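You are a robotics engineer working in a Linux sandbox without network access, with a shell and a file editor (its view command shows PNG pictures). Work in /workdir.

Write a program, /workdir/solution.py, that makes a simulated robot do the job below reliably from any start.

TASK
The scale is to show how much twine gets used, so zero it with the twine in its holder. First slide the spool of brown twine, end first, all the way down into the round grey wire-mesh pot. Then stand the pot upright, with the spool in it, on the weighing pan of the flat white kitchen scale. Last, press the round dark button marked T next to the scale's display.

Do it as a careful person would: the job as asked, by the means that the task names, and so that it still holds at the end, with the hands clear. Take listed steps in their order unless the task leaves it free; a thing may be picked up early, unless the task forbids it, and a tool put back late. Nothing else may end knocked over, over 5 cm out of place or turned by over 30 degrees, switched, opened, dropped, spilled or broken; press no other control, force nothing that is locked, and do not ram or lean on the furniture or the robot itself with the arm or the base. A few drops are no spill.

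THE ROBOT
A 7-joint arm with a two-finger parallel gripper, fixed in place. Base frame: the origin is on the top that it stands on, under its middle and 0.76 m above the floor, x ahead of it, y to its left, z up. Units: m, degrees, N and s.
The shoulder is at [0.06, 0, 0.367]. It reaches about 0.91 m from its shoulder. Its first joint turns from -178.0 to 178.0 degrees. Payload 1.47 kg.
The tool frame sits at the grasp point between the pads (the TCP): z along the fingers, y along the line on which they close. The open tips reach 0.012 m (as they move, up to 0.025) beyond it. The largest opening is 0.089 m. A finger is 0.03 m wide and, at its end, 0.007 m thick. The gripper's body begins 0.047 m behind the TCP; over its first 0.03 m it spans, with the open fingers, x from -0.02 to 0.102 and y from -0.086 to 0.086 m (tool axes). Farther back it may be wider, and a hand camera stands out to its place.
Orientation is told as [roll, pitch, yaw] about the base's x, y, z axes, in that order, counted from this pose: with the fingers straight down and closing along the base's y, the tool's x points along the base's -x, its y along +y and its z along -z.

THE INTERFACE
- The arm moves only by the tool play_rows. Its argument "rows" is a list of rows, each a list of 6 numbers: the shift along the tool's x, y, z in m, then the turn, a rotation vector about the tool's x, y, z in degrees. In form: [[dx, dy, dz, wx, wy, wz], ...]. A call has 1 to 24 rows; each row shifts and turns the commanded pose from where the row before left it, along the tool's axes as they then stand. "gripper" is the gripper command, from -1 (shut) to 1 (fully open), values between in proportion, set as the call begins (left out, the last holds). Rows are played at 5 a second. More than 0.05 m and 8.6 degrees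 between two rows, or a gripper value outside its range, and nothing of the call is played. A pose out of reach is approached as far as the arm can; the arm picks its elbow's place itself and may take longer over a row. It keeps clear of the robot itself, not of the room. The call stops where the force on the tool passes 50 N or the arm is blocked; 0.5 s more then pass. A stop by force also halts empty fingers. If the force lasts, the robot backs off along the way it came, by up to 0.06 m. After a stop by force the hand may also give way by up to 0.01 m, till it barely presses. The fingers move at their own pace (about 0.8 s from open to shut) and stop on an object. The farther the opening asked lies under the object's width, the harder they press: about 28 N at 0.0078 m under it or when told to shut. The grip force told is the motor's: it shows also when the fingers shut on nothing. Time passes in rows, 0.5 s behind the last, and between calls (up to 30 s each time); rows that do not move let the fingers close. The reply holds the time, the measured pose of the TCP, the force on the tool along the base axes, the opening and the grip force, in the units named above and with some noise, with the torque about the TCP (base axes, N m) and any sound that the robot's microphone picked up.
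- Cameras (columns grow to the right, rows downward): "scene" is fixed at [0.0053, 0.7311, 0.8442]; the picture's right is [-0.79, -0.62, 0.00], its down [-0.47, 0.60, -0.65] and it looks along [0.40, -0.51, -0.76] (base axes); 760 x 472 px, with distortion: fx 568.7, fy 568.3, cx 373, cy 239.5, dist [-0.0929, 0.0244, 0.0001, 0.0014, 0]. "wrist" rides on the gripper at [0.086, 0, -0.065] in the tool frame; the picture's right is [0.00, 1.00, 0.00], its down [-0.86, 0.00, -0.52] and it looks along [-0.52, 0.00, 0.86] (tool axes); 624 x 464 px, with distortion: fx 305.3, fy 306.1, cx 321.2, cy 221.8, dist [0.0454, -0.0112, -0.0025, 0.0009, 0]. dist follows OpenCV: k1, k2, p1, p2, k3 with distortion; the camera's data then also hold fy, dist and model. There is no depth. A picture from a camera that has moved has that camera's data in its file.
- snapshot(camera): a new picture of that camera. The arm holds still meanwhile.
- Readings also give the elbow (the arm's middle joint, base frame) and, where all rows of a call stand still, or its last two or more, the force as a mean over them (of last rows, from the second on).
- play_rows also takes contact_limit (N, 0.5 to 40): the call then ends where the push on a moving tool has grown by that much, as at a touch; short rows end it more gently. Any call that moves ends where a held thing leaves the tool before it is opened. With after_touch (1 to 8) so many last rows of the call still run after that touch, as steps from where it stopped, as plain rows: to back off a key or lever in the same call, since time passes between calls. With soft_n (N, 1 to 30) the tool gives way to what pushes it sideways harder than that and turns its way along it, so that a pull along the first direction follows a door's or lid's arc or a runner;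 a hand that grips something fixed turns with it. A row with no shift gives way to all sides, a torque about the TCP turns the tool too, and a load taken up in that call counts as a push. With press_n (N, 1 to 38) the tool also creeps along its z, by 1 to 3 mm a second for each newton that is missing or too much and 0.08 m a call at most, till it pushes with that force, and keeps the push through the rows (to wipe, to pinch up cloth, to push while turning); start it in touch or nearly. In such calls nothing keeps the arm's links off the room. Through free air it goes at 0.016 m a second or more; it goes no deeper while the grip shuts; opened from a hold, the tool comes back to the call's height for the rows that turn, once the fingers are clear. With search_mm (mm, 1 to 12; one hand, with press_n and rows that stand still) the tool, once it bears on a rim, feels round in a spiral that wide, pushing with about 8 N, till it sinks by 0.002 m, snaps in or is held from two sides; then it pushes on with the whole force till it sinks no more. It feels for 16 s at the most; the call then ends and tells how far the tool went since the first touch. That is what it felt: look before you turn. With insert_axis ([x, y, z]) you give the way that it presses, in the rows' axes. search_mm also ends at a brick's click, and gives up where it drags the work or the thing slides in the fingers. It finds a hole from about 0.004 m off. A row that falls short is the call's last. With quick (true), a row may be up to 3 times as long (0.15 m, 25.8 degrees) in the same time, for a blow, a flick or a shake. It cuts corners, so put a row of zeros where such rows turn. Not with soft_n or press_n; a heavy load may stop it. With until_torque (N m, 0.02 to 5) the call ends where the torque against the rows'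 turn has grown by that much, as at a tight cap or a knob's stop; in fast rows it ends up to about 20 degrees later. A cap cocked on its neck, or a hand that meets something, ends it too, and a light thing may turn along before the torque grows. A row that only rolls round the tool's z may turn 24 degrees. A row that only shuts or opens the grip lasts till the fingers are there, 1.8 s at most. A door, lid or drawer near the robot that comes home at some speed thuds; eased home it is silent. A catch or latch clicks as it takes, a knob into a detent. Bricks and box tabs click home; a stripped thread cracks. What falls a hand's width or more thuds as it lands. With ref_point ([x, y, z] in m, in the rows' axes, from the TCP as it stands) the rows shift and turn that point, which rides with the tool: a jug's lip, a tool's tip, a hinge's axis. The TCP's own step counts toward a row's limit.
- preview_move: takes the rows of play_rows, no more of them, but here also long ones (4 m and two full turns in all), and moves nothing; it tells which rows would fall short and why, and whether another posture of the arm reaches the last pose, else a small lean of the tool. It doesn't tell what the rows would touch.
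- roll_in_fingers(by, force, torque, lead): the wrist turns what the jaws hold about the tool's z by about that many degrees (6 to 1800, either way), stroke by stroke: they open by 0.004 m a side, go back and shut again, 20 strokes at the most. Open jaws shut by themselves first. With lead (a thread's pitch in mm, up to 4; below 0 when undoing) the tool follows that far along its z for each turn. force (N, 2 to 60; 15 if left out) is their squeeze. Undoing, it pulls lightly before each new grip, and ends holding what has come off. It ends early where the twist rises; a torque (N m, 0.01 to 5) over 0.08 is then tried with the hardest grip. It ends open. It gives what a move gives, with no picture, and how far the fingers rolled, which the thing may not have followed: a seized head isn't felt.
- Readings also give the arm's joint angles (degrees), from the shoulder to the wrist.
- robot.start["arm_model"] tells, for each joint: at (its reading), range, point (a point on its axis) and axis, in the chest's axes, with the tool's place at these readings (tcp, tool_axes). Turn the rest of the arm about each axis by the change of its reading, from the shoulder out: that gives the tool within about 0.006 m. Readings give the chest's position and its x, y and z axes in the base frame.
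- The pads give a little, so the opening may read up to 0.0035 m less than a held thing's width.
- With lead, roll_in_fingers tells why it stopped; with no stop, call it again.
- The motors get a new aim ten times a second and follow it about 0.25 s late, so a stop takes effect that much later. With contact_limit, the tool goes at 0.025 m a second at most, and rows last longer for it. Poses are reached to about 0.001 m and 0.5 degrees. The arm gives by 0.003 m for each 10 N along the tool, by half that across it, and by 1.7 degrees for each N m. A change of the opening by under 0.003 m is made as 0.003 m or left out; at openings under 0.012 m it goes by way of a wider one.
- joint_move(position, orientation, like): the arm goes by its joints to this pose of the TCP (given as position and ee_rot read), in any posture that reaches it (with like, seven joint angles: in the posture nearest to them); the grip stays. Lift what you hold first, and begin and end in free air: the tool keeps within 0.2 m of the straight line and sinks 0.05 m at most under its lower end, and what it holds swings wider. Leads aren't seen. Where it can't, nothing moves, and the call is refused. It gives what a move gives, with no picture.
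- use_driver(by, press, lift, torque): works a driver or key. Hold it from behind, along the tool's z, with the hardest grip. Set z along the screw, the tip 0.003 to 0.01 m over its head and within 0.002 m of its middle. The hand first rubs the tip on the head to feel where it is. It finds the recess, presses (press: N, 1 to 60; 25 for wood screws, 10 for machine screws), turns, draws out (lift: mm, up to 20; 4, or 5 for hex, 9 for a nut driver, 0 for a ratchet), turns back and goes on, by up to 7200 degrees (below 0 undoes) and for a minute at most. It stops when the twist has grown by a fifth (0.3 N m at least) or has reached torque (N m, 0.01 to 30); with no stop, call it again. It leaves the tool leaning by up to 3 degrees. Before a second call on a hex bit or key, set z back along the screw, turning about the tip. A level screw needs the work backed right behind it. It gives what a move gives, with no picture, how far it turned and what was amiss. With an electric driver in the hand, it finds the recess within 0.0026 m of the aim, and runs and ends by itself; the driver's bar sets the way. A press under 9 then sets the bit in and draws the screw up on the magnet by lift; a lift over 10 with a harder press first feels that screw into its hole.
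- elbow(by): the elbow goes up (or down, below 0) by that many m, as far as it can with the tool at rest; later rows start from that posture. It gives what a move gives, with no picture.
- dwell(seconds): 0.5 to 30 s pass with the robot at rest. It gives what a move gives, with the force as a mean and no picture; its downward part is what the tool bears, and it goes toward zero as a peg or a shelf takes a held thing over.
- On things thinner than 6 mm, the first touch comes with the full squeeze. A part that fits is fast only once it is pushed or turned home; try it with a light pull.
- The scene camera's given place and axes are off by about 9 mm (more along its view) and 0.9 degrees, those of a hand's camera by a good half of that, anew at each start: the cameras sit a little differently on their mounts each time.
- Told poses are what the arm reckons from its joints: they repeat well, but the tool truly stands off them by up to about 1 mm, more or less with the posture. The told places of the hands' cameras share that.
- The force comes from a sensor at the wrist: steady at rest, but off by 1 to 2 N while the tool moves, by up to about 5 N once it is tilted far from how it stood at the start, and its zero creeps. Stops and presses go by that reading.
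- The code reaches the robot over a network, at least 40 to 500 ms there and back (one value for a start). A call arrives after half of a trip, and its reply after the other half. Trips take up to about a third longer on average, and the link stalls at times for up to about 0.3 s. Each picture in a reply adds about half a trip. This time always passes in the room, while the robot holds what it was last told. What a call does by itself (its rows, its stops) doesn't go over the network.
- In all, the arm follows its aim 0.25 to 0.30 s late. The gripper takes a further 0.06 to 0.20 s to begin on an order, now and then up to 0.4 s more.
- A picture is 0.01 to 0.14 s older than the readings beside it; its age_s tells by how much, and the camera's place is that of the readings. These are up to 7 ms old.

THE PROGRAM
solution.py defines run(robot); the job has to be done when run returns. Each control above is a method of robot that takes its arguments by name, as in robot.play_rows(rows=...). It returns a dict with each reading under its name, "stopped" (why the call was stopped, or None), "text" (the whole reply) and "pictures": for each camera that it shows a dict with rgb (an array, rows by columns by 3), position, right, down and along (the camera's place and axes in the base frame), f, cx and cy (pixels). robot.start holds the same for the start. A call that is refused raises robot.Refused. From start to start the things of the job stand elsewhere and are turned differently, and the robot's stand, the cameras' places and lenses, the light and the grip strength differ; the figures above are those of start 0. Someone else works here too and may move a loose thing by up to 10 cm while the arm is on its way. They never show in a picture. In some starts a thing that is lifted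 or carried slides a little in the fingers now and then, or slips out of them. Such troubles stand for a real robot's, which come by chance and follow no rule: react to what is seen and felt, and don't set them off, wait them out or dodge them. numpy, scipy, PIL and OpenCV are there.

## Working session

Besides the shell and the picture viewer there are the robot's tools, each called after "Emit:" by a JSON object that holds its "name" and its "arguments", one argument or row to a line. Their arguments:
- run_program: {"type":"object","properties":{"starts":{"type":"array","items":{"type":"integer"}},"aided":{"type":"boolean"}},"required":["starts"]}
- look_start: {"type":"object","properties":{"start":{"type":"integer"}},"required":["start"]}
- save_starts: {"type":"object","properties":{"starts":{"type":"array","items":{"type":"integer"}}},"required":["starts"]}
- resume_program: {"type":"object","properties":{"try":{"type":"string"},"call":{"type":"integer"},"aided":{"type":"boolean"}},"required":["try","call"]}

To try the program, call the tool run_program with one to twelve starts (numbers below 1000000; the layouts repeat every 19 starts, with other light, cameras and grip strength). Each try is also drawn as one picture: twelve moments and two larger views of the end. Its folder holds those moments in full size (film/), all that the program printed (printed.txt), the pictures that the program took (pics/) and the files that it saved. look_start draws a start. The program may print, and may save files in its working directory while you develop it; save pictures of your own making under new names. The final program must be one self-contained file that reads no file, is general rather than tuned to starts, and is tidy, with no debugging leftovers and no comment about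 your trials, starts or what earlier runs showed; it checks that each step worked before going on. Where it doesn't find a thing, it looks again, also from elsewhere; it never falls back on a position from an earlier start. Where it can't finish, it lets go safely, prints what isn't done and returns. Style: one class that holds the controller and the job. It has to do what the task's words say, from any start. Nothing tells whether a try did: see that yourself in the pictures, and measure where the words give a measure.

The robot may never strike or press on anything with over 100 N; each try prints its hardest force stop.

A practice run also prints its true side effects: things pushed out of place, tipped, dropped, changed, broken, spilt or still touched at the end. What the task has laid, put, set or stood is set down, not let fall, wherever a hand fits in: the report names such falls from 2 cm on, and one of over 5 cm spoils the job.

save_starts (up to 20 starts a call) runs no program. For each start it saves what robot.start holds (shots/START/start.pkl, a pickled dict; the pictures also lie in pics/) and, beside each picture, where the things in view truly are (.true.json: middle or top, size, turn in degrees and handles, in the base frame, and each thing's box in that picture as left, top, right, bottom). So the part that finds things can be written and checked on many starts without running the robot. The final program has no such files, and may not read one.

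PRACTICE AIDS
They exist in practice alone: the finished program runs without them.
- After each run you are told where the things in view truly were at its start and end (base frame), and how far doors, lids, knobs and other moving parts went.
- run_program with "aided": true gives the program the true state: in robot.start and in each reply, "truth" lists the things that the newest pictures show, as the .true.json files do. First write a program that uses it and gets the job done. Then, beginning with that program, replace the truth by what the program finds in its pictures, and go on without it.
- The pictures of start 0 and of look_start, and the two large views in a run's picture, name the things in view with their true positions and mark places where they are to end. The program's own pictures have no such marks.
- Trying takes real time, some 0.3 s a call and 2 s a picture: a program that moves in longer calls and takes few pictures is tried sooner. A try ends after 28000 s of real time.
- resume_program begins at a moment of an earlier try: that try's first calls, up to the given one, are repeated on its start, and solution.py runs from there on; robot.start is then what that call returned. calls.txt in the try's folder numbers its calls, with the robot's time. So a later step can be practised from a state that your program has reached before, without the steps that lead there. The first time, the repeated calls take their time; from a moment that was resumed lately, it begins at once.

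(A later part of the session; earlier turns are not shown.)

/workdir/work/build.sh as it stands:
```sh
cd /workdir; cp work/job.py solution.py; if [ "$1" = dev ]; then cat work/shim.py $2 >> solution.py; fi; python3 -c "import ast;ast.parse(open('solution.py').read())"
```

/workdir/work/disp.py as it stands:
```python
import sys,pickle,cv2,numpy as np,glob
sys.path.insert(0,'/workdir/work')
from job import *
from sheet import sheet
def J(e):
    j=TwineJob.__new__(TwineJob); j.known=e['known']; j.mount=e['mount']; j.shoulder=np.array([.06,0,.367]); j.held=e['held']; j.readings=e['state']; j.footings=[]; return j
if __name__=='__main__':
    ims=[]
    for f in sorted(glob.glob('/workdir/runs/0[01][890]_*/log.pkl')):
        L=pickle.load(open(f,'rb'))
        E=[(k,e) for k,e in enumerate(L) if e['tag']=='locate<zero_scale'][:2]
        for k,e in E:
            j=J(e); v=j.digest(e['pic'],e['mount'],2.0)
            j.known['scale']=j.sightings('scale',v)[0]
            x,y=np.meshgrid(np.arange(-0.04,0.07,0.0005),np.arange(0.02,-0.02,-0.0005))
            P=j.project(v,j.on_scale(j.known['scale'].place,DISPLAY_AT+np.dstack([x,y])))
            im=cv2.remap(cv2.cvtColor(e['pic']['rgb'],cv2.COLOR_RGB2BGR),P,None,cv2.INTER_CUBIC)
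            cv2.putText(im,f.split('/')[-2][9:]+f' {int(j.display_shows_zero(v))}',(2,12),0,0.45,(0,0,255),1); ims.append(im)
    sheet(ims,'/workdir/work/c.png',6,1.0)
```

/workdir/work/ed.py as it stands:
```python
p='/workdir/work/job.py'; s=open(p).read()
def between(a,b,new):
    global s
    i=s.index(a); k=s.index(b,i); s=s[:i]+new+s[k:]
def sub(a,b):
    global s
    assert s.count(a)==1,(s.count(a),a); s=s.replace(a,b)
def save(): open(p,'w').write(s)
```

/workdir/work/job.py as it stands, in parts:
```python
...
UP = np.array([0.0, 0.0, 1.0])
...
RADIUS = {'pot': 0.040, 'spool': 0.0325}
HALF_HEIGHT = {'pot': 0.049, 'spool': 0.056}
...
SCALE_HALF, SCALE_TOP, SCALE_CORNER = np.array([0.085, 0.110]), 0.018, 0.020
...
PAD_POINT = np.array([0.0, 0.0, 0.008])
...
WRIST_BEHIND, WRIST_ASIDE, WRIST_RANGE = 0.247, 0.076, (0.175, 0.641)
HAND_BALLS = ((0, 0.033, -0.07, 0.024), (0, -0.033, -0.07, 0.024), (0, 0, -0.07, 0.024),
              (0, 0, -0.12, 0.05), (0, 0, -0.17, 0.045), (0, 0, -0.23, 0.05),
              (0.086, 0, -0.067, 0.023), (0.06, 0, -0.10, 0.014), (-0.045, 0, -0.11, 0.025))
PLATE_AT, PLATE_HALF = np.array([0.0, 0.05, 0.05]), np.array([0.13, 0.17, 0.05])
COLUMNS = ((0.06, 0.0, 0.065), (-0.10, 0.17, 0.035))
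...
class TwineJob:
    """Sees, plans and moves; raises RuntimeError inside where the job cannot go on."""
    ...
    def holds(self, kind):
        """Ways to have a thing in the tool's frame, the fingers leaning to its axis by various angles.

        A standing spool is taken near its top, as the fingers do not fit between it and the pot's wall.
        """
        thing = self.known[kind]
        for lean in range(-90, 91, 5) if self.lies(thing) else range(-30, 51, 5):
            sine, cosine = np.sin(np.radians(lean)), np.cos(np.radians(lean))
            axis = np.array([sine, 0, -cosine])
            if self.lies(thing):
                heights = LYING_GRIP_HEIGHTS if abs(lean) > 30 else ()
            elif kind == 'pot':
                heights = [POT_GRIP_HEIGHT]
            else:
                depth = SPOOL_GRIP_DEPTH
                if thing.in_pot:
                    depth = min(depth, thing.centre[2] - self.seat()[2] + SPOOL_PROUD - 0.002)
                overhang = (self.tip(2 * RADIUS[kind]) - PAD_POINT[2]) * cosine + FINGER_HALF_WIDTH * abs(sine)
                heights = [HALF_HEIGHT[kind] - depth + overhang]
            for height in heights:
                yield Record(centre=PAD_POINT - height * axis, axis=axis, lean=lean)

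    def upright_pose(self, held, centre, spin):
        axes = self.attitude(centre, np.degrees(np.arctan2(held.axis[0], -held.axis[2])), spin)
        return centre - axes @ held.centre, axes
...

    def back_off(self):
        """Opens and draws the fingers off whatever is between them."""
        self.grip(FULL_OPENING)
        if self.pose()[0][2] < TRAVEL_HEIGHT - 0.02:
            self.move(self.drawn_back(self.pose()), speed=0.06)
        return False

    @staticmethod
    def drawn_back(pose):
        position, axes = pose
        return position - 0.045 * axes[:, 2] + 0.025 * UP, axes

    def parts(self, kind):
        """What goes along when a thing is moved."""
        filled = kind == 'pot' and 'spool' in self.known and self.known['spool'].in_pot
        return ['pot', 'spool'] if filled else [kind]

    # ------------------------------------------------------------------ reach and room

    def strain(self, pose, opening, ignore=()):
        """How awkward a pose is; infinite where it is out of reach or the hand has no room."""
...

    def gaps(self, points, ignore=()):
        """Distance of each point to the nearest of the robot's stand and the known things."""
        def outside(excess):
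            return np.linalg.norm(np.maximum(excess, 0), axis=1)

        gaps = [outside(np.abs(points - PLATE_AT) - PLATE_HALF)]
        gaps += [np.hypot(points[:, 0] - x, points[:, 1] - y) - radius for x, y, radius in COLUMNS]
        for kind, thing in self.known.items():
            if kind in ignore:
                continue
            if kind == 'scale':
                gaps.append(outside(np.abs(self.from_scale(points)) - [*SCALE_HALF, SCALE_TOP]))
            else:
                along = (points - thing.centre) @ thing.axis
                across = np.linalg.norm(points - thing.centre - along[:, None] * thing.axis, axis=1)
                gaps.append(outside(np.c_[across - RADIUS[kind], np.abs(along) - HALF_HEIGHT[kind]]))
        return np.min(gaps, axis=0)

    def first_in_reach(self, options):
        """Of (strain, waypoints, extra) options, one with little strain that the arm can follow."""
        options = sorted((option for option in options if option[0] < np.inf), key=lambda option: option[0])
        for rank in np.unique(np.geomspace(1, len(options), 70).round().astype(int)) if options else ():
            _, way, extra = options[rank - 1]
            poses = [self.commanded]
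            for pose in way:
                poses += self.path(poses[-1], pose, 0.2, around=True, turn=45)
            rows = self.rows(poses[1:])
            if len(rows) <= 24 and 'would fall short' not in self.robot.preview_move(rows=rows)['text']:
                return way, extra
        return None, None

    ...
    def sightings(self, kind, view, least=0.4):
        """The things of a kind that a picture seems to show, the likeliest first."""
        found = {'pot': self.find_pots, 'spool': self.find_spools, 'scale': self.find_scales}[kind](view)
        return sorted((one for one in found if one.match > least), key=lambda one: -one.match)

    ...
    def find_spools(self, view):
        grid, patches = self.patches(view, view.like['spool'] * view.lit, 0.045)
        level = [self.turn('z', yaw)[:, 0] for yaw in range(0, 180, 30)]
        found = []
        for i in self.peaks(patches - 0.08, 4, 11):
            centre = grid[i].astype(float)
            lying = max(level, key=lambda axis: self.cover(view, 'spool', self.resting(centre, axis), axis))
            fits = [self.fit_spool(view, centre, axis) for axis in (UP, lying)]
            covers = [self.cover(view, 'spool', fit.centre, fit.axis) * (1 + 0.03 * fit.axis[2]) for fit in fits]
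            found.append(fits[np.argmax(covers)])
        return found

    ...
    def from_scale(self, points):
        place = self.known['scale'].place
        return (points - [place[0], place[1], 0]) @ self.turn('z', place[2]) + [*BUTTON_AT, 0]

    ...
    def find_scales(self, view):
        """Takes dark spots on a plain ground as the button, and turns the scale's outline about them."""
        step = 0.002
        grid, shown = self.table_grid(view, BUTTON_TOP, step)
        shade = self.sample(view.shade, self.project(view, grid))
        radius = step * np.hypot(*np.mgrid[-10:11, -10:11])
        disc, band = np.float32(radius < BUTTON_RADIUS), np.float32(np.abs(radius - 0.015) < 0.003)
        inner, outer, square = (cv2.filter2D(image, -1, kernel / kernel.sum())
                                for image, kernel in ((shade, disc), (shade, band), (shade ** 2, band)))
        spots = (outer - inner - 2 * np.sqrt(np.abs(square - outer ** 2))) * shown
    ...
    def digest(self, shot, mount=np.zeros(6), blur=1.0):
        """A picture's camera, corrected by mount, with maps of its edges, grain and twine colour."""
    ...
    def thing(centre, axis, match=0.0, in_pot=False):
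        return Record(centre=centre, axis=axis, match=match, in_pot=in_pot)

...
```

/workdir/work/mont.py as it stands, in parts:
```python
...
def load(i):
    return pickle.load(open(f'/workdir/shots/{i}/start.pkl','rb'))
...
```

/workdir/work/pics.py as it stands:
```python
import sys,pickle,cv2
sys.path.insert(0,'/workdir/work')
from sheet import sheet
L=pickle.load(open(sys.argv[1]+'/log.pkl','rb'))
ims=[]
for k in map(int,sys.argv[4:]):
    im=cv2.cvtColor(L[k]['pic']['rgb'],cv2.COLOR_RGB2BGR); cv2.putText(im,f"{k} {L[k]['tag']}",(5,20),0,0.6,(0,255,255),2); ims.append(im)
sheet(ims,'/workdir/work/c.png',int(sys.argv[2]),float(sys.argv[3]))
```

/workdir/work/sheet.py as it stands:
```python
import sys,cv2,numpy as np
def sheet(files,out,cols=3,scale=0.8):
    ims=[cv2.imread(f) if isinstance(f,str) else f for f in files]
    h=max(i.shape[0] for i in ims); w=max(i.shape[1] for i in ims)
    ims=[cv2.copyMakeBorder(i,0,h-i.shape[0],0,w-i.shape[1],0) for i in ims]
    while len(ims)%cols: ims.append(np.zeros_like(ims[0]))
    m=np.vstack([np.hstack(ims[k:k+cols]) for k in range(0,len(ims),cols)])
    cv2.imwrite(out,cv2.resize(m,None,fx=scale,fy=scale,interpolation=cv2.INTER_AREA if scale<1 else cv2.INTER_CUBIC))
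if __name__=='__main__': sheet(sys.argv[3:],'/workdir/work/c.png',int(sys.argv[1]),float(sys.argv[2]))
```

```bash
cd /workdir/work; python3 - <<'E'
from ed import *
sub("""            for height in heights:
                yield Record(centre=PAD_POINT - height * axis, axis=axis, lean=lean)
""","""            for height in heights:
                held = Record(centre=PAD_POINT - height * axis, axis=axis, lean=lean)
                if np.all(self.gaps_to(kind, held, HAND_BALLS[:, :3]) > HAND_BALLS[:, 3]):
                    yield held
""")
sub("""HAND_BALLS = ((0, 0.033, -0.07, 0.024), (0, -0.033, -0.07, 0.024), (0, 0, -0.07, 0.024),
              (0, 0, -0.12, 0.05), (0, 0, -0.17, 0.045), (0, 0, -0.23, 0.05),
              (0.086, 0, -0.067, 0.023), (0.06, 0, -0.10, 0.014), (-0.045, 0, -0.11, 0.025))
""","""HAND_BALLS = np.array([(0, 0.033, -0.07, 0.024), (0, -0.033, -0.07, 0.024), (0, 0, -0.07, 0.024),
                       (0, 0, -0.12, 0.05), (0, 0, -0.17, 0.045), (0, 0, -0.23, 0.05),
                       (0.086, 0, -0.067, 0.023), (0.06, 0, -0.10, 0.014), (-0.045, 0, -0.11, 0.025)])
""")
between("    def gaps(self, points, ignore=()):","    def first_in_reach(self, options):",'''    def gaps(self, points, ignore=()):
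        """Distance of each point to the nearest of the robot's stand and the known things."""
        gaps = [self.outside(np.abs(points - PLATE_AT) - PLATE_HALF)]
        gaps += [np.hypot(points[:, 0] - x, points[:, 1] - y) - radius for x, y, radius in COLUMNS]
        gaps += [self.gaps_to(kind, thing, points) for kind, thing in self.known.items() if kind not in ignore]
        return np.min(gaps, axis=0)

    def gaps_to(self, kind, thing, points):
        if kind == 'scale':
            return self.outside(np.abs(self.from_scale(points)) - [*SCALE_HALF, SCALE_TOP])
        along = (points - thing.centre) @ thing.axis
        across = np.linalg.norm(points - thing.centre - along[:, None] * thing.axis, axis=1)
        return self.outside(np.c_[across - RADIUS[kind], np.abs(along) - HALF_HEIGHT[kind]])

''')
sub("""    @staticmethod
    def tip(opening):""","""    @staticmethod
    def outside(excess):
        return np.linalg.norm(np.maximum(excess, 0), axis=1)

    @staticmethod
    def tip(opening):""")
save()
E
python3 - <<'E'
from job import *
j=TwineJob.__new__(TwineJob)
for kind in ('spool','pot'):
  for ax in (UP,np.array([1.,0,0])):
    j.known={kind:j.thing(np.zeros(3),ax)}
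    H={}
    for h in j.holds(kind): H.setdefault(h.lean,[]).append(int(round((PAD_POINT-h.centre)@h.axis*1e3)))
    print(kind,ax,H)
E
sed -n 1,60p mc.py
```

```text
spool [0. 0. 1.] {-30: [47], -25: [47], -20: [46], -15: [45], -10: [44], -5: [43], 0: [42], 5: [43], 10: [44], 15: [45], 20: [46], 25: [47], 30: [47], 35: [48], 40: [48], 45: [48], 50: [49]}
spool [1. 0. 0.] {-90: [28, 8, -12], -85: [28, 8, -12], -80: [28, 8, -12], -75: [28, 8, -12], -70: [28, 8, -12], -65: [28, 8, -12], -60: [28, 8, -12], -55: [28, 8, -12], -50: [28, 8, -12], -45: [28], -40: [28], -35: [28], 35: [28], 40: [28], 45: [28], 50: [28, 8, -12], 55: [28, 8, -12], 60: [28, 8, -12], 65: [28, 8, -12], 70: [28, 8, -12], 75: [28, 8, -12], 80: [28, 8, -12], 85: [28, 8, -12], 90: [28, 8, -12]}
pot [0. 0. 1.] {-30: [29], -25: [29], -20: [29], -15: [29], -10: [29], -5: [29], 0: [29], 5: [29], 10: [29], 15: [29], 20: [29], 25: [29], 30: [29], 35: [29], 40: [29], 45: [29], 50: [29]}
pot [1. 0. 0.] {-90: [28, 8, -12], -85: [28, 8, -12], -80: [28, 8, -12], -75: [28, 8, -12], -70: [28, 8, -12], -65: [28, 8, -12], -60: [28, 8, -12], -55: [28, 8], -50: [28], -45: [28], -40: [28], -35: [28], 35: [28], 40: [28], 45: [28], 50: [28], 55: [28, 8], 60: [28, 8, -12], 65: [28, 8, -12], 70: [28, 8, -12], 75: [28, 8, -12], 80: [28, 8, -12], 85: [28, 8, -12], 90: [28, 8, -12]}
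import sys,pickle,numpy as np,time
sys.path.insert(0,'/workdir/work')
from job import *
L=pickle.load(open('/workdir/work/layouts.pkl','rb'))
class R:
    def preview_move(s,rows): return {'text':'ok'}
def make(i):
    T=L[i]; j=TwineJob.__new__(TwineJob); j.robot=R(); j.shoulder=np.array([.06,0,.367]); j.held=None; j.snags=[]; j.known={}
    b=T['kitchen scale tare button']['centre']; yaw=round(np.degrees(np.arctan2(b[1],b[0]))/45+.12)*45
    sc=j.thing(None,UP); sc.place=np.array([b[0],b[1],yaw]); sc.centre=j.on_scale(sc.place,[.02,-.03]); j.known['scale']=sc
    j.known['pot']=j.thing(np.array(T['pen pot']['centre']),UP); j.known['spool']=j.thing(np.array(T['cord spool']['centre']),UP)
    j.footings=[np.zeros(3)]+[j.known[k].centre for k in('pot','scale')]
    c=j.known['spool'].centre; j.commanded=(j.at(c,.24),j.attitude(c,0)); return j
if __name__=='__main__':
    rng=np.random.default_rng(int(sys.argv[1])); bad=0;n=0;t0=time.time()
    for i in range(19):
        for k in range(int(sys.argv[2])):
            j=make(i); c0=j.known['spool'].centre
            while True:
                a=rng.uniform(0,360); d=rng.uniform(.04,.12); ax=j.turn('z',a)[:,0]; c=j.at(c0+d*ax,.0325)
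                pts=c+np.outer([-.04,0,.04],ax)
                if j.gaps(pts,['spool']).min()>.0325 and j.gaps(np.array([c+.056*ax,c-.056*ax]),['spool']).min()>.003 and j.gaps(j.at(c,.01)[None],['spool']).min()>.03: break
            j.known['spool']=j.thing(c,j.turn('z',rng.normal(0,10))@ax); j.footings.append(c); spots=j.free_spots('spool')
            way,held=j.plan_pick('spool',spots); n+=1
            if way is None: bad+=1; print('FAIL',i,c.round(3),round(a),'r',round(j.distance_out(c),2),'gap',j.gaps(c+np.outer([-.04,0,.04],ax),['spool']).round(3),'spots',len(spots),flush=True)
    print(bad,n,time.time()-t0)
```

```bash
cd /workdir/work; python3 - <<'E'
from ed import *
sub("""HAND_BALLS = np.array([(0, 0.033,""","""HAND_BALLS = np.array([(0.015, 0, -0.053, 0.006), (-0.015, 0, -0.053, 0.006),
                       (0, 0.033,""")
save()
E
python3 - <<'E'
from job import *
j=TwineJob.__new__(TwineJob)
for kind in ('spool','pot'):
  for ax in (UP,np.array([1.,0,0])):
    j.known={kind:j.thing(np.zeros(3),ax)}
    H={}
    for h in j.holds(kind): H.setdefault(h.lean,[]).append(int(round((PAD_POINT-h.centre)@h.axis*1e3)))
    print(kind,ax,{k:v for k,v in H.items() if k>=0})
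E
(timeout 560 python3 mc.py 1 4 > /tmp/mc1.txt &  timeout 560 python3 mc.py 2 4 > /tmp/mc2.txt; wait); cat /tmp/mc1.txt /tmp/mc2.txt
```

```text
spool [0. 0. 1.] {0: [42], 5: [43], 10: [44], 15: [45], 20: [46], 25: [47], 30: [47], 35: [48], 40: [48], 45: [48], 50: [49]}
spool [1. 0. 0.] {35: [28], 40: [28], 45: [28], 50: [28], 55: [28, 8, -12], 60: [28, 8, -12], 65: [28, 8, -12], 70: [28, 8, -12], 75: [28, 8, -12], 80: [28, 8, -12], 85: [28, 8, -12], 90: [28, 8, -12]}
pot [0. 0. 1.] {0: [29], 5: [29], 10: [29], 15: [29], 20: [29], 25: [29], 30: [29], 35: [29], 40: [29], 45: [29], 50: [29]}
pot [1. 0. 0.] {35: [28], 40: [28], 45: [28], 50: [28], 55: [28, 8], 60: [28], 65: [28, 8, -12], 70: [28, 8, -12], 75: [28, 8, -12], 80: [28, 8, -12], 85: [28, 8, -12], 90: [28, 8, -12]}
FAIL 2 [ 0.424 -0.043  0.032] 22 r 0.37 gap [0.054 0.04  0.044] spots 4
FAIL 13 [0.333 0.073 0.032] 10 r 0.28 gap [0.059 0.048 0.055] spots 4
2 76 224.57133626937866
FAIL 14 [0.175 0.135 0.032] 252 r 0.18 gap [0.058 0.045 0.033] spots 4
1 76 220.56471824645996
```

```bash
cd /workdir; cat work/pre_topple.py; cat > /tmp/pre.py <<'E'

def _prelude(job):
    old = TwineJob.plan_pick; st = {'moved': False}
    def g(self, kind, targets):
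        if kind == 'pot': st['moved'] = True
        return old(self, kind, targets) if st['moved'] else (None, None)
    TwineJob.plan_pick = g
E
bash work/build.sh dev /tmp/pre.py
```

```text
def _truth(job):
    job.robot.snapshot(camera='scene'); T = job.robot.T
    b = T['kitchen scale tare button']['centre']
    sc = job.thing(None, UP); sc.place = np.array([b[0], b[1], round(np.degrees(np.arctan2(b[1], b[0])) / 45 + .12) * 45])
    job.known = {'scale': sc, 'pot': job.thing(np.array(T['pen pot']['centre']), UP), 'spool': job.thing(np.array(T['cord spool']['centre']), UP)}
def _topple(job, kind, toward_base=0.6):
    rng = np.random.default_rng(); c = job.known[kind].centre
    for _ in range(2000):
        a = job.bearing(c) + (180 + rng.normal(0, 50) if rng.random() < toward_base else rng.uniform(0, 360))
        d = job.turn('z', a)[:, 0]; land = job.at(c + .085 * d, .03)
        if job.from_scale(land)[1] < -.05 or job.from_scale(land + .05 * d)[1] < -.08 or job.gaps(land + np.outer([-.03, 0, .03], d), [kind]).min() < .036 or job.gaps(job.at(land + .03 * d, .01)[None], [kind])[0] < .03: continue
        for lean in (0, -15, -25, 15):
            ps = [(job.at(c + s * d, z), job.attitude(c, lean)) for s, z in ((-RADIUS[kind] - .03, .24), (-RADIUS[kind] - .03, .112), (PUSH[kind], .112), (PUSH[kind], .24))]
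            if max(job.strain(p, 0, [kind]) for p in ps) < 5: break
        else: continue
        job.unfold(c); job.grip(0); job.travel(ps[0]); job.move(ps[1]); job.move(ps[2], speed=SPEED[kind]); job.move(ps[3]); job.grip(FULL_OPENING)
        job.robot.dwell(seconds=3); job.robot.snapshot(camera='scene')
        t = job.robot.T[_NAMES[kind]]; _say('PRE', t['centre'], t['tilt']); return
PUSH = {"spool": .02, 'pot': .03}; SPEED = {'spool': .05, 'pot': .25}
def _prelude(job):
    _truth(job); _topple(job, 'spool'); job.known = {}; job.snags = []
```

Emit:
{"name": "run_program", "arguments": {
  "starts": [2,13,9],
  "aided": true
}}

```text
start 2: the program ran to its end; ended at 251 s after 125 calls; force stops 0; side effects: none; picture: runs/025_start2/film.png
truly, at the start (base frame, m): cord spool middle [0.34, -0.078, 0.056], turned -141.0 degrees; pen pot middle [0.405, 0.034, 0.049], turned -115.0 degrees; kitchen scale pan top [0.669, 0.018, 0.018], turned 0.0 degrees; kitchen scale tare button middle [0.724, -0.086, 0.019], slid to -0.0 (shut 0.0, open 0.002)
truly, at the end (base frame, m): cord spool middle [0.669, 0.018, 0.078], turned -133.0 degrees; pen pot middle [0.669, 0.019, 0.067], turned -128.0 degrees; kitchen scale tare button middle [0.724, -0.086, 0.019], slid to -0.0 (shut 0.0, open 0.002); kitchen scale middle [0.669, 0.0, 0.009], turned 0.0 degrees; green and white spare braid middle [0.505, 0.155, 0.003], its own corners [[0.755, 0.141, 0.003], [0.755, 0.169, 0.003], [0.255, 0.169, 0.003], [0.255, 0.141, 0.003]], 100% lying open; length of red ribbon middle [0.52, 0.204, 0.0], its own corners [[0.72, 0.21, 0.0], [0.719, 0.223, 0.0], [0.32, 0.198, 0.0], [0.321, 0.185, 0.0]], 100% lying open; length of white cord middle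 [0.498, 0.27, 0.002]
truly, parts that move: kitchen scale tare button slides from 0 (shut) to 2 (open) mm: -0 at the start, -0 to -0 on the way, -0 at the end; peg jaw turns from 0 (shut) to 14 (open) degrees: -0 at the start, -0 to -0 on the way, -0 at the end
Done: the spool is in the pot, the pot is on the pan, and the scale is zeroed.

start 13: the program ran to its end; ended at 207 s after 122 calls; force stops 0; side effects: none; picture: runs/025_start13/film.png
truly, at the start (base frame, m): cord spool middle [0.258, 0.06, 0.056], turned 165.0 degrees; pen pot middle [0.323, 0.16, 0.049], turned 47.0 degrees; kitchen scale pan top [0.544, 0.498, 0.018], turned 45.0 degrees; kitchen scale tare button middle [0.656, 0.464, 0.019], slid to -0.0 (shut 0.0, open 0.002); red and white braid middle [0.059, 0.5, 0.087], its own corners [[0.14, 0.354, 0.003], [0.165, 0.364, 0.003], [0.008, 0.581, 0.03], [-0.01, 0.561, 0.029]], 63% lying open; unfinished rope basket middle [0.01, 0.501, 0.089], turned -133.0 degrees; loaded glue stick middle [-0.026, 0.282, 0.113], slid to 0.0 (shut 0.0, open 0.1); glue gun middle [-0.047, 0.313, 0.066], turned 45.0 degrees; flat-back pearl middle [0.195, 0.728, 0.006], turned 45.0 degrees; ribbon rose middle [0.161, 0.745, 0.01], turned 139.0 degrees; ribbon rose middle [0.175, 0.77, 0.01], turned 152.0 degrees; flat-back pearl middle [0.213, 0.763, 0.006], turned 45.0 degrees; ribbon bow middle [0.133, 0.786, 0.008], turned 73.0 degrees; flat-back pearl middle [0.25, 0.779, 0.006], turned 45.0 degrees; ribbon rose middle [0.206, 0.804, 0.01], turned 78.0 degrees; trim tray middle [0.202, 0.803, 0.009], turned 45.0 degrees
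truly, at the end (base frame, m): cord spool middle [0.546, 0.502, 0.078], turned 169.0 degrees; pen pot middle [0.543, 0.5, 0.067], turned 53.0 degrees; kitchen scale pan top [0.544, 0.498, 0.018], turned 45.0 degrees; kitchen scale tare button middle [0.656, 0.464, 0.019], slid to -0.0 (shut 0.0, open 0.002); kitchen scale middle [0.557, 0.486, 0.009], turned 45.0 degrees; green and white spare braid middle [0.53, 0.679, 0.003], its own corners [[0.717, 0.846, 0.003], [0.697, 0.865, 0.003], [0.344, 0.512, 0.003], [0.364, 0.492, 0.003]], 100% lying open; length of red ribbon middle [0.506, 0.724, 0.0], its own corners [[0.644, 0.869, 0.0], [0.634, 0.878, 0.0], [0.369, 0.579, 0.0], [0.379, 0.57, 0.0]], 100% lying open; length of white cord middle [0.444, 0.755, 0.002]; clothes peg middle [0.372, 0.807, 0.005], turned -175.0 degrees; peg jaw middle [0.367, 0.813, 0.005], turned to -0.0 degrees (shut 0.0, open 14.0)
truly, parts that move: kitchen scale tare button slides from 0 (shut) to 2 (open) mm: -0 at the start, -0 to -0 on the way, -0 at the end; loaded glue stick slides from 0 (shut) to 100 (open) mm: 0 at the start, 0 to 0 on the way, 0 at the end; glue gun switch slides from 0 (shut) to 7 (open) mm: 7 at the start, 7 to 7 on the way, 7 at the end; peg jaw turns from 0 (shut) to 14 (open) degrees: -0 at the start, -0 to -0 on the way, -0 at the end; peg jaw turns from 0 (shut) to 14 (open) degrees: -0 at the start, -0 to -0 on the way, -0 at the end; peg jaw turns from 0 (shut) to 14 (open) degrees: -0 at the start, -0 to -0 on the way, -0 at the end
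Done: the spool is in the pot, the pot is on the pan, and the scale is zeroed.

start 9: the program ran to its end; ended at 163 s after 91 calls; force stops 0; side effects: none; picture: runs/025_start9/film.png
truly, at the start (base frame, m): cord spool middle [0.279, 0.351, 0.056], turned 94.0 degrees; pen pot middle [0.361, 0.27, 0.049], turned -3.0 degrees; kitchen scale pan top [0.546, 0.571, 0.018], turned 45.0 degrees; kitchen scale tare button middle [0.658, 0.537, 0.019], slid to -0.0 (shut 0.0, open 0.002); green and white spare braid middle [0.318, 0.537, 0.003], its own corners [[0.505, 0.704, 0.003], [0.485, 0.724, 0.003], [0.132, 0.37, 0.003], [0.151, 0.351, 0.003]], 100% lying open; length of red ribbon middle [0.294, 0.583, 0.0], its own corners [[0.432, 0.728, 0.0], [0.422, 0.737, 0.0], [0.157, 0.437, 0.0], [0.167, 0.428, 0.0]], 100% lying open; length of white cord middle [0.232, 0.614, 0.002]; kitchen scale middle [0.559, 0.558, 0.009], turned 45.0 degrees; clothes peg middle [0.16, 0.666, 0.005], turned -175.0 degrees; peg jaw middle [0.155, 0.672, 0.005], turned to -0.0 degrees (shut 0.0, open 14.0)
truly, at the end (base frame, m): cord spool middle [0.545, 0.569, 0.078], turned 88.0 degrees; pen pot middle [0.545, 0.57, 0.067], turned 30.0 degrees; kitchen scale pan top [0.546, 0.571, 0.018], turned 45.0 degrees; kitchen scale tare button middle [0.658, 0.537, 0.019], slid to -0.0 (shut 0.0, open 0.002); kitchen scale middle [0.559, 0.558, 0.009], turned 45.0 degrees; green and white spare braid middle [0.318, 0.537, 0.003], its own corners [[0.505, 0.704, 0.003], [0.485, 0.724, 0.003], [0.132, 0.37, 0.003], [0.151, 0.351, 0.003]], 100% lying open; length of red ribbon middle [0.294, 0.583, 0.0], its own corners [[0.432, 0.728, 0.0], [0.422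, 0.737, 0.0], [0.157, 0.437, 0.0], [0.167, 0.428, 0.0]], 100% lying open; length of white cord middle [0.232, 0.614, 0.002]
truly, parts that move: kitchen scale tare button slides from 0 (shut) to 2 (open) mm: -0 at the start, -0 to -0 on the way, -0 at the end; peg jaw turns from 0 (shut) to 14 (open) degrees: -0 at the start, -0 to -0 on the way, -0 at the end; peg jaw turns from 0 (shut) to 14 (open) degrees: -0 at the start, -0 to -0 on the way, -0 at the end; peg jaw turns from 0 (shut) to 14 (open) degrees: -0 at the start, -0 to -0 on the way, -0 at the end
Done: the spool is in the pot, the pot is on the pan, and the scale is zeroed.
```

```bash
cd /workdir/work; cat > t_scale.py <<'E'
from disp import *
from multiprocessing import Pool
def one(f):
    out=[]
    for k,e in enumerate(pickle.load(open(f,'rb'))):
        if e['tag']!='move_pot_to_pan<work': continue
        j=J(e); v=j.digest(e['pic'],e['mount'],2.0); s=j.sightings('scale',v,0)
        d=(s[0].place-e['known']['scale'].place) if s else None
        out.append((round(float(s[0].match),2) if s else 0,f.split('/')[-2],k,np.round(d*[1e3,1e3,1]).tolist() if s else None))
    return out
if __name__=='__main__':
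    R=sorted(sum(Pool(2).map(one,sorted(glob.glob('/workdir/runs/02[1-5]*/log.pkl'))),[]))
    print(len(R)); [print(r) for r in R[:14]]; print(R[len(R)//2])
E
python3 t_scale.py
```

```text
33
(0.44, '023_start18', 17, [-32.0, -35.0, -2.0])
(0.55, '024_start194', 12, [-0.0, -0.0, 0.0])
(0.58, '022_start17', 35, [0.0, -0.0, 0.0])
(0.59, '022_start9', 21, [1.0, -0.0, -0.0])
(0.59, '025_start9', 16, [1.0, 1.0, 0.0])
(0.61, '021_start1', 29, [1.0, -0.0, 1.0])
(0.61, '024_start202', 12, [3.0, -1.0, 0.0])
(0.62, '024_start199', 12, [1.0, -1.0, -0.0])
(0.63, '021_start14', 12, [0.0, 1.0, 1.0])
(0.63, '021_start14', 29, [-0.0, -0.0, -0.0])
(0.63, '024_start200', 18, [-0.0, 0.0, -0.0])
(0.67, '021_start8', 30, [1.0, 0.0, 0.0])
(0.67, '022_start8', 12, [0.0, -0.0, -0.0])
(0.67, '022_start8', 29, [-0.0, 0.0, 0.0])
(0.68, '021_start8', 12, [1.0, -0.0, -0.0])
```

```bash
cd /workdir/work; python3 - <<'E'
from ed import *
sub("""        found = []
        for start in sorted(starts, key=match)[-4:]:""","""        if 'scale' in self.known:
            starts.append(self.known['scale'].place)
        found = []
        for start in sorted(starts, key=match)[-4:]:""")
sub('''"""Takes dark spots on a plain ground as the button, and turns the scale's outline about them."""''',
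    '''"""Turns the scale's outline about dark spots that may be its button; also tries its last place."""''')
save()
E
python3 t_scale.py | head -6; python3 pics.py ../runs/023_start18 1 1 17
```

```text
33
(0.52, '023_start18', 17, [-1.0, -1.0, -0.0])
(0.55, '024_start194', 12, [-0.0, -0.0, 0.0])
(0.58, '022_start17', 35, [0.0, -0.0, 0.0])
(0.59, '022_start9', 21, [1.0, -0.0, -0.0])
(0.59, '025_start9', 16, [1.0, 1.0, 0.0])
```

View /workdir/work/c.png

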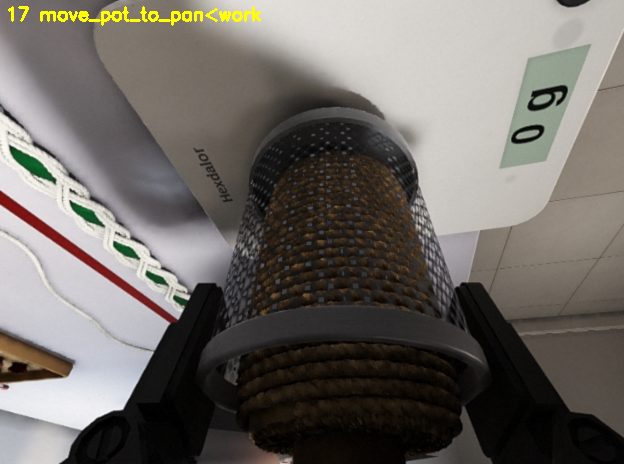

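```bash
cd /workdir; cp work/job.py work/job_v5.py; bash work/build.sh; cmp solution.py work/job.py && echo same; awk 'length>120' solution.py | wc -l; grep -n -i "truth\|open(\|pickle\|debug\|print(\|trial\|#" solution.py | cut -c1-150; wc -l solution.py
```

```text
same
0
18:# The things.  Heights along the pot and the spool count from their centres.
29:# The scale's top, from its middle, with x to the right of someone reading the display.
35:# The robot.
77:    # ------------------------------------------------------------------ the job
82:            print('Done: the spool is in the pot, the pot is on the pan, and the scale is zeroed.')
85:            print(f'Stopped, because {trouble}. Not done: {"; ".join(self.to_do[self.steps_done:])}.')
224:            print('The hand could not be drawn clear.')
240:    # ------------------------------------------------------------------ picking and placing
443:    # ------------------------------------------------------------------ reach and room
499:    # ------------------------------------------------------------------ moving
636:    # ------------------------------------------------------------------ looking
730:    # ------------------------------------------------------------------ outlines
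764:    # ------------------------------------------------------------------ seeing the pot
909:    # ------------------------------------------------------------------ seeing the spool
993:    # ------------------------------------------------------------------ seeing the scale
1062:    # ------------------------------------------------------------------ pictures
1137:    # ------------------------------------------------------------------ small helpers
1203 solution.py
```

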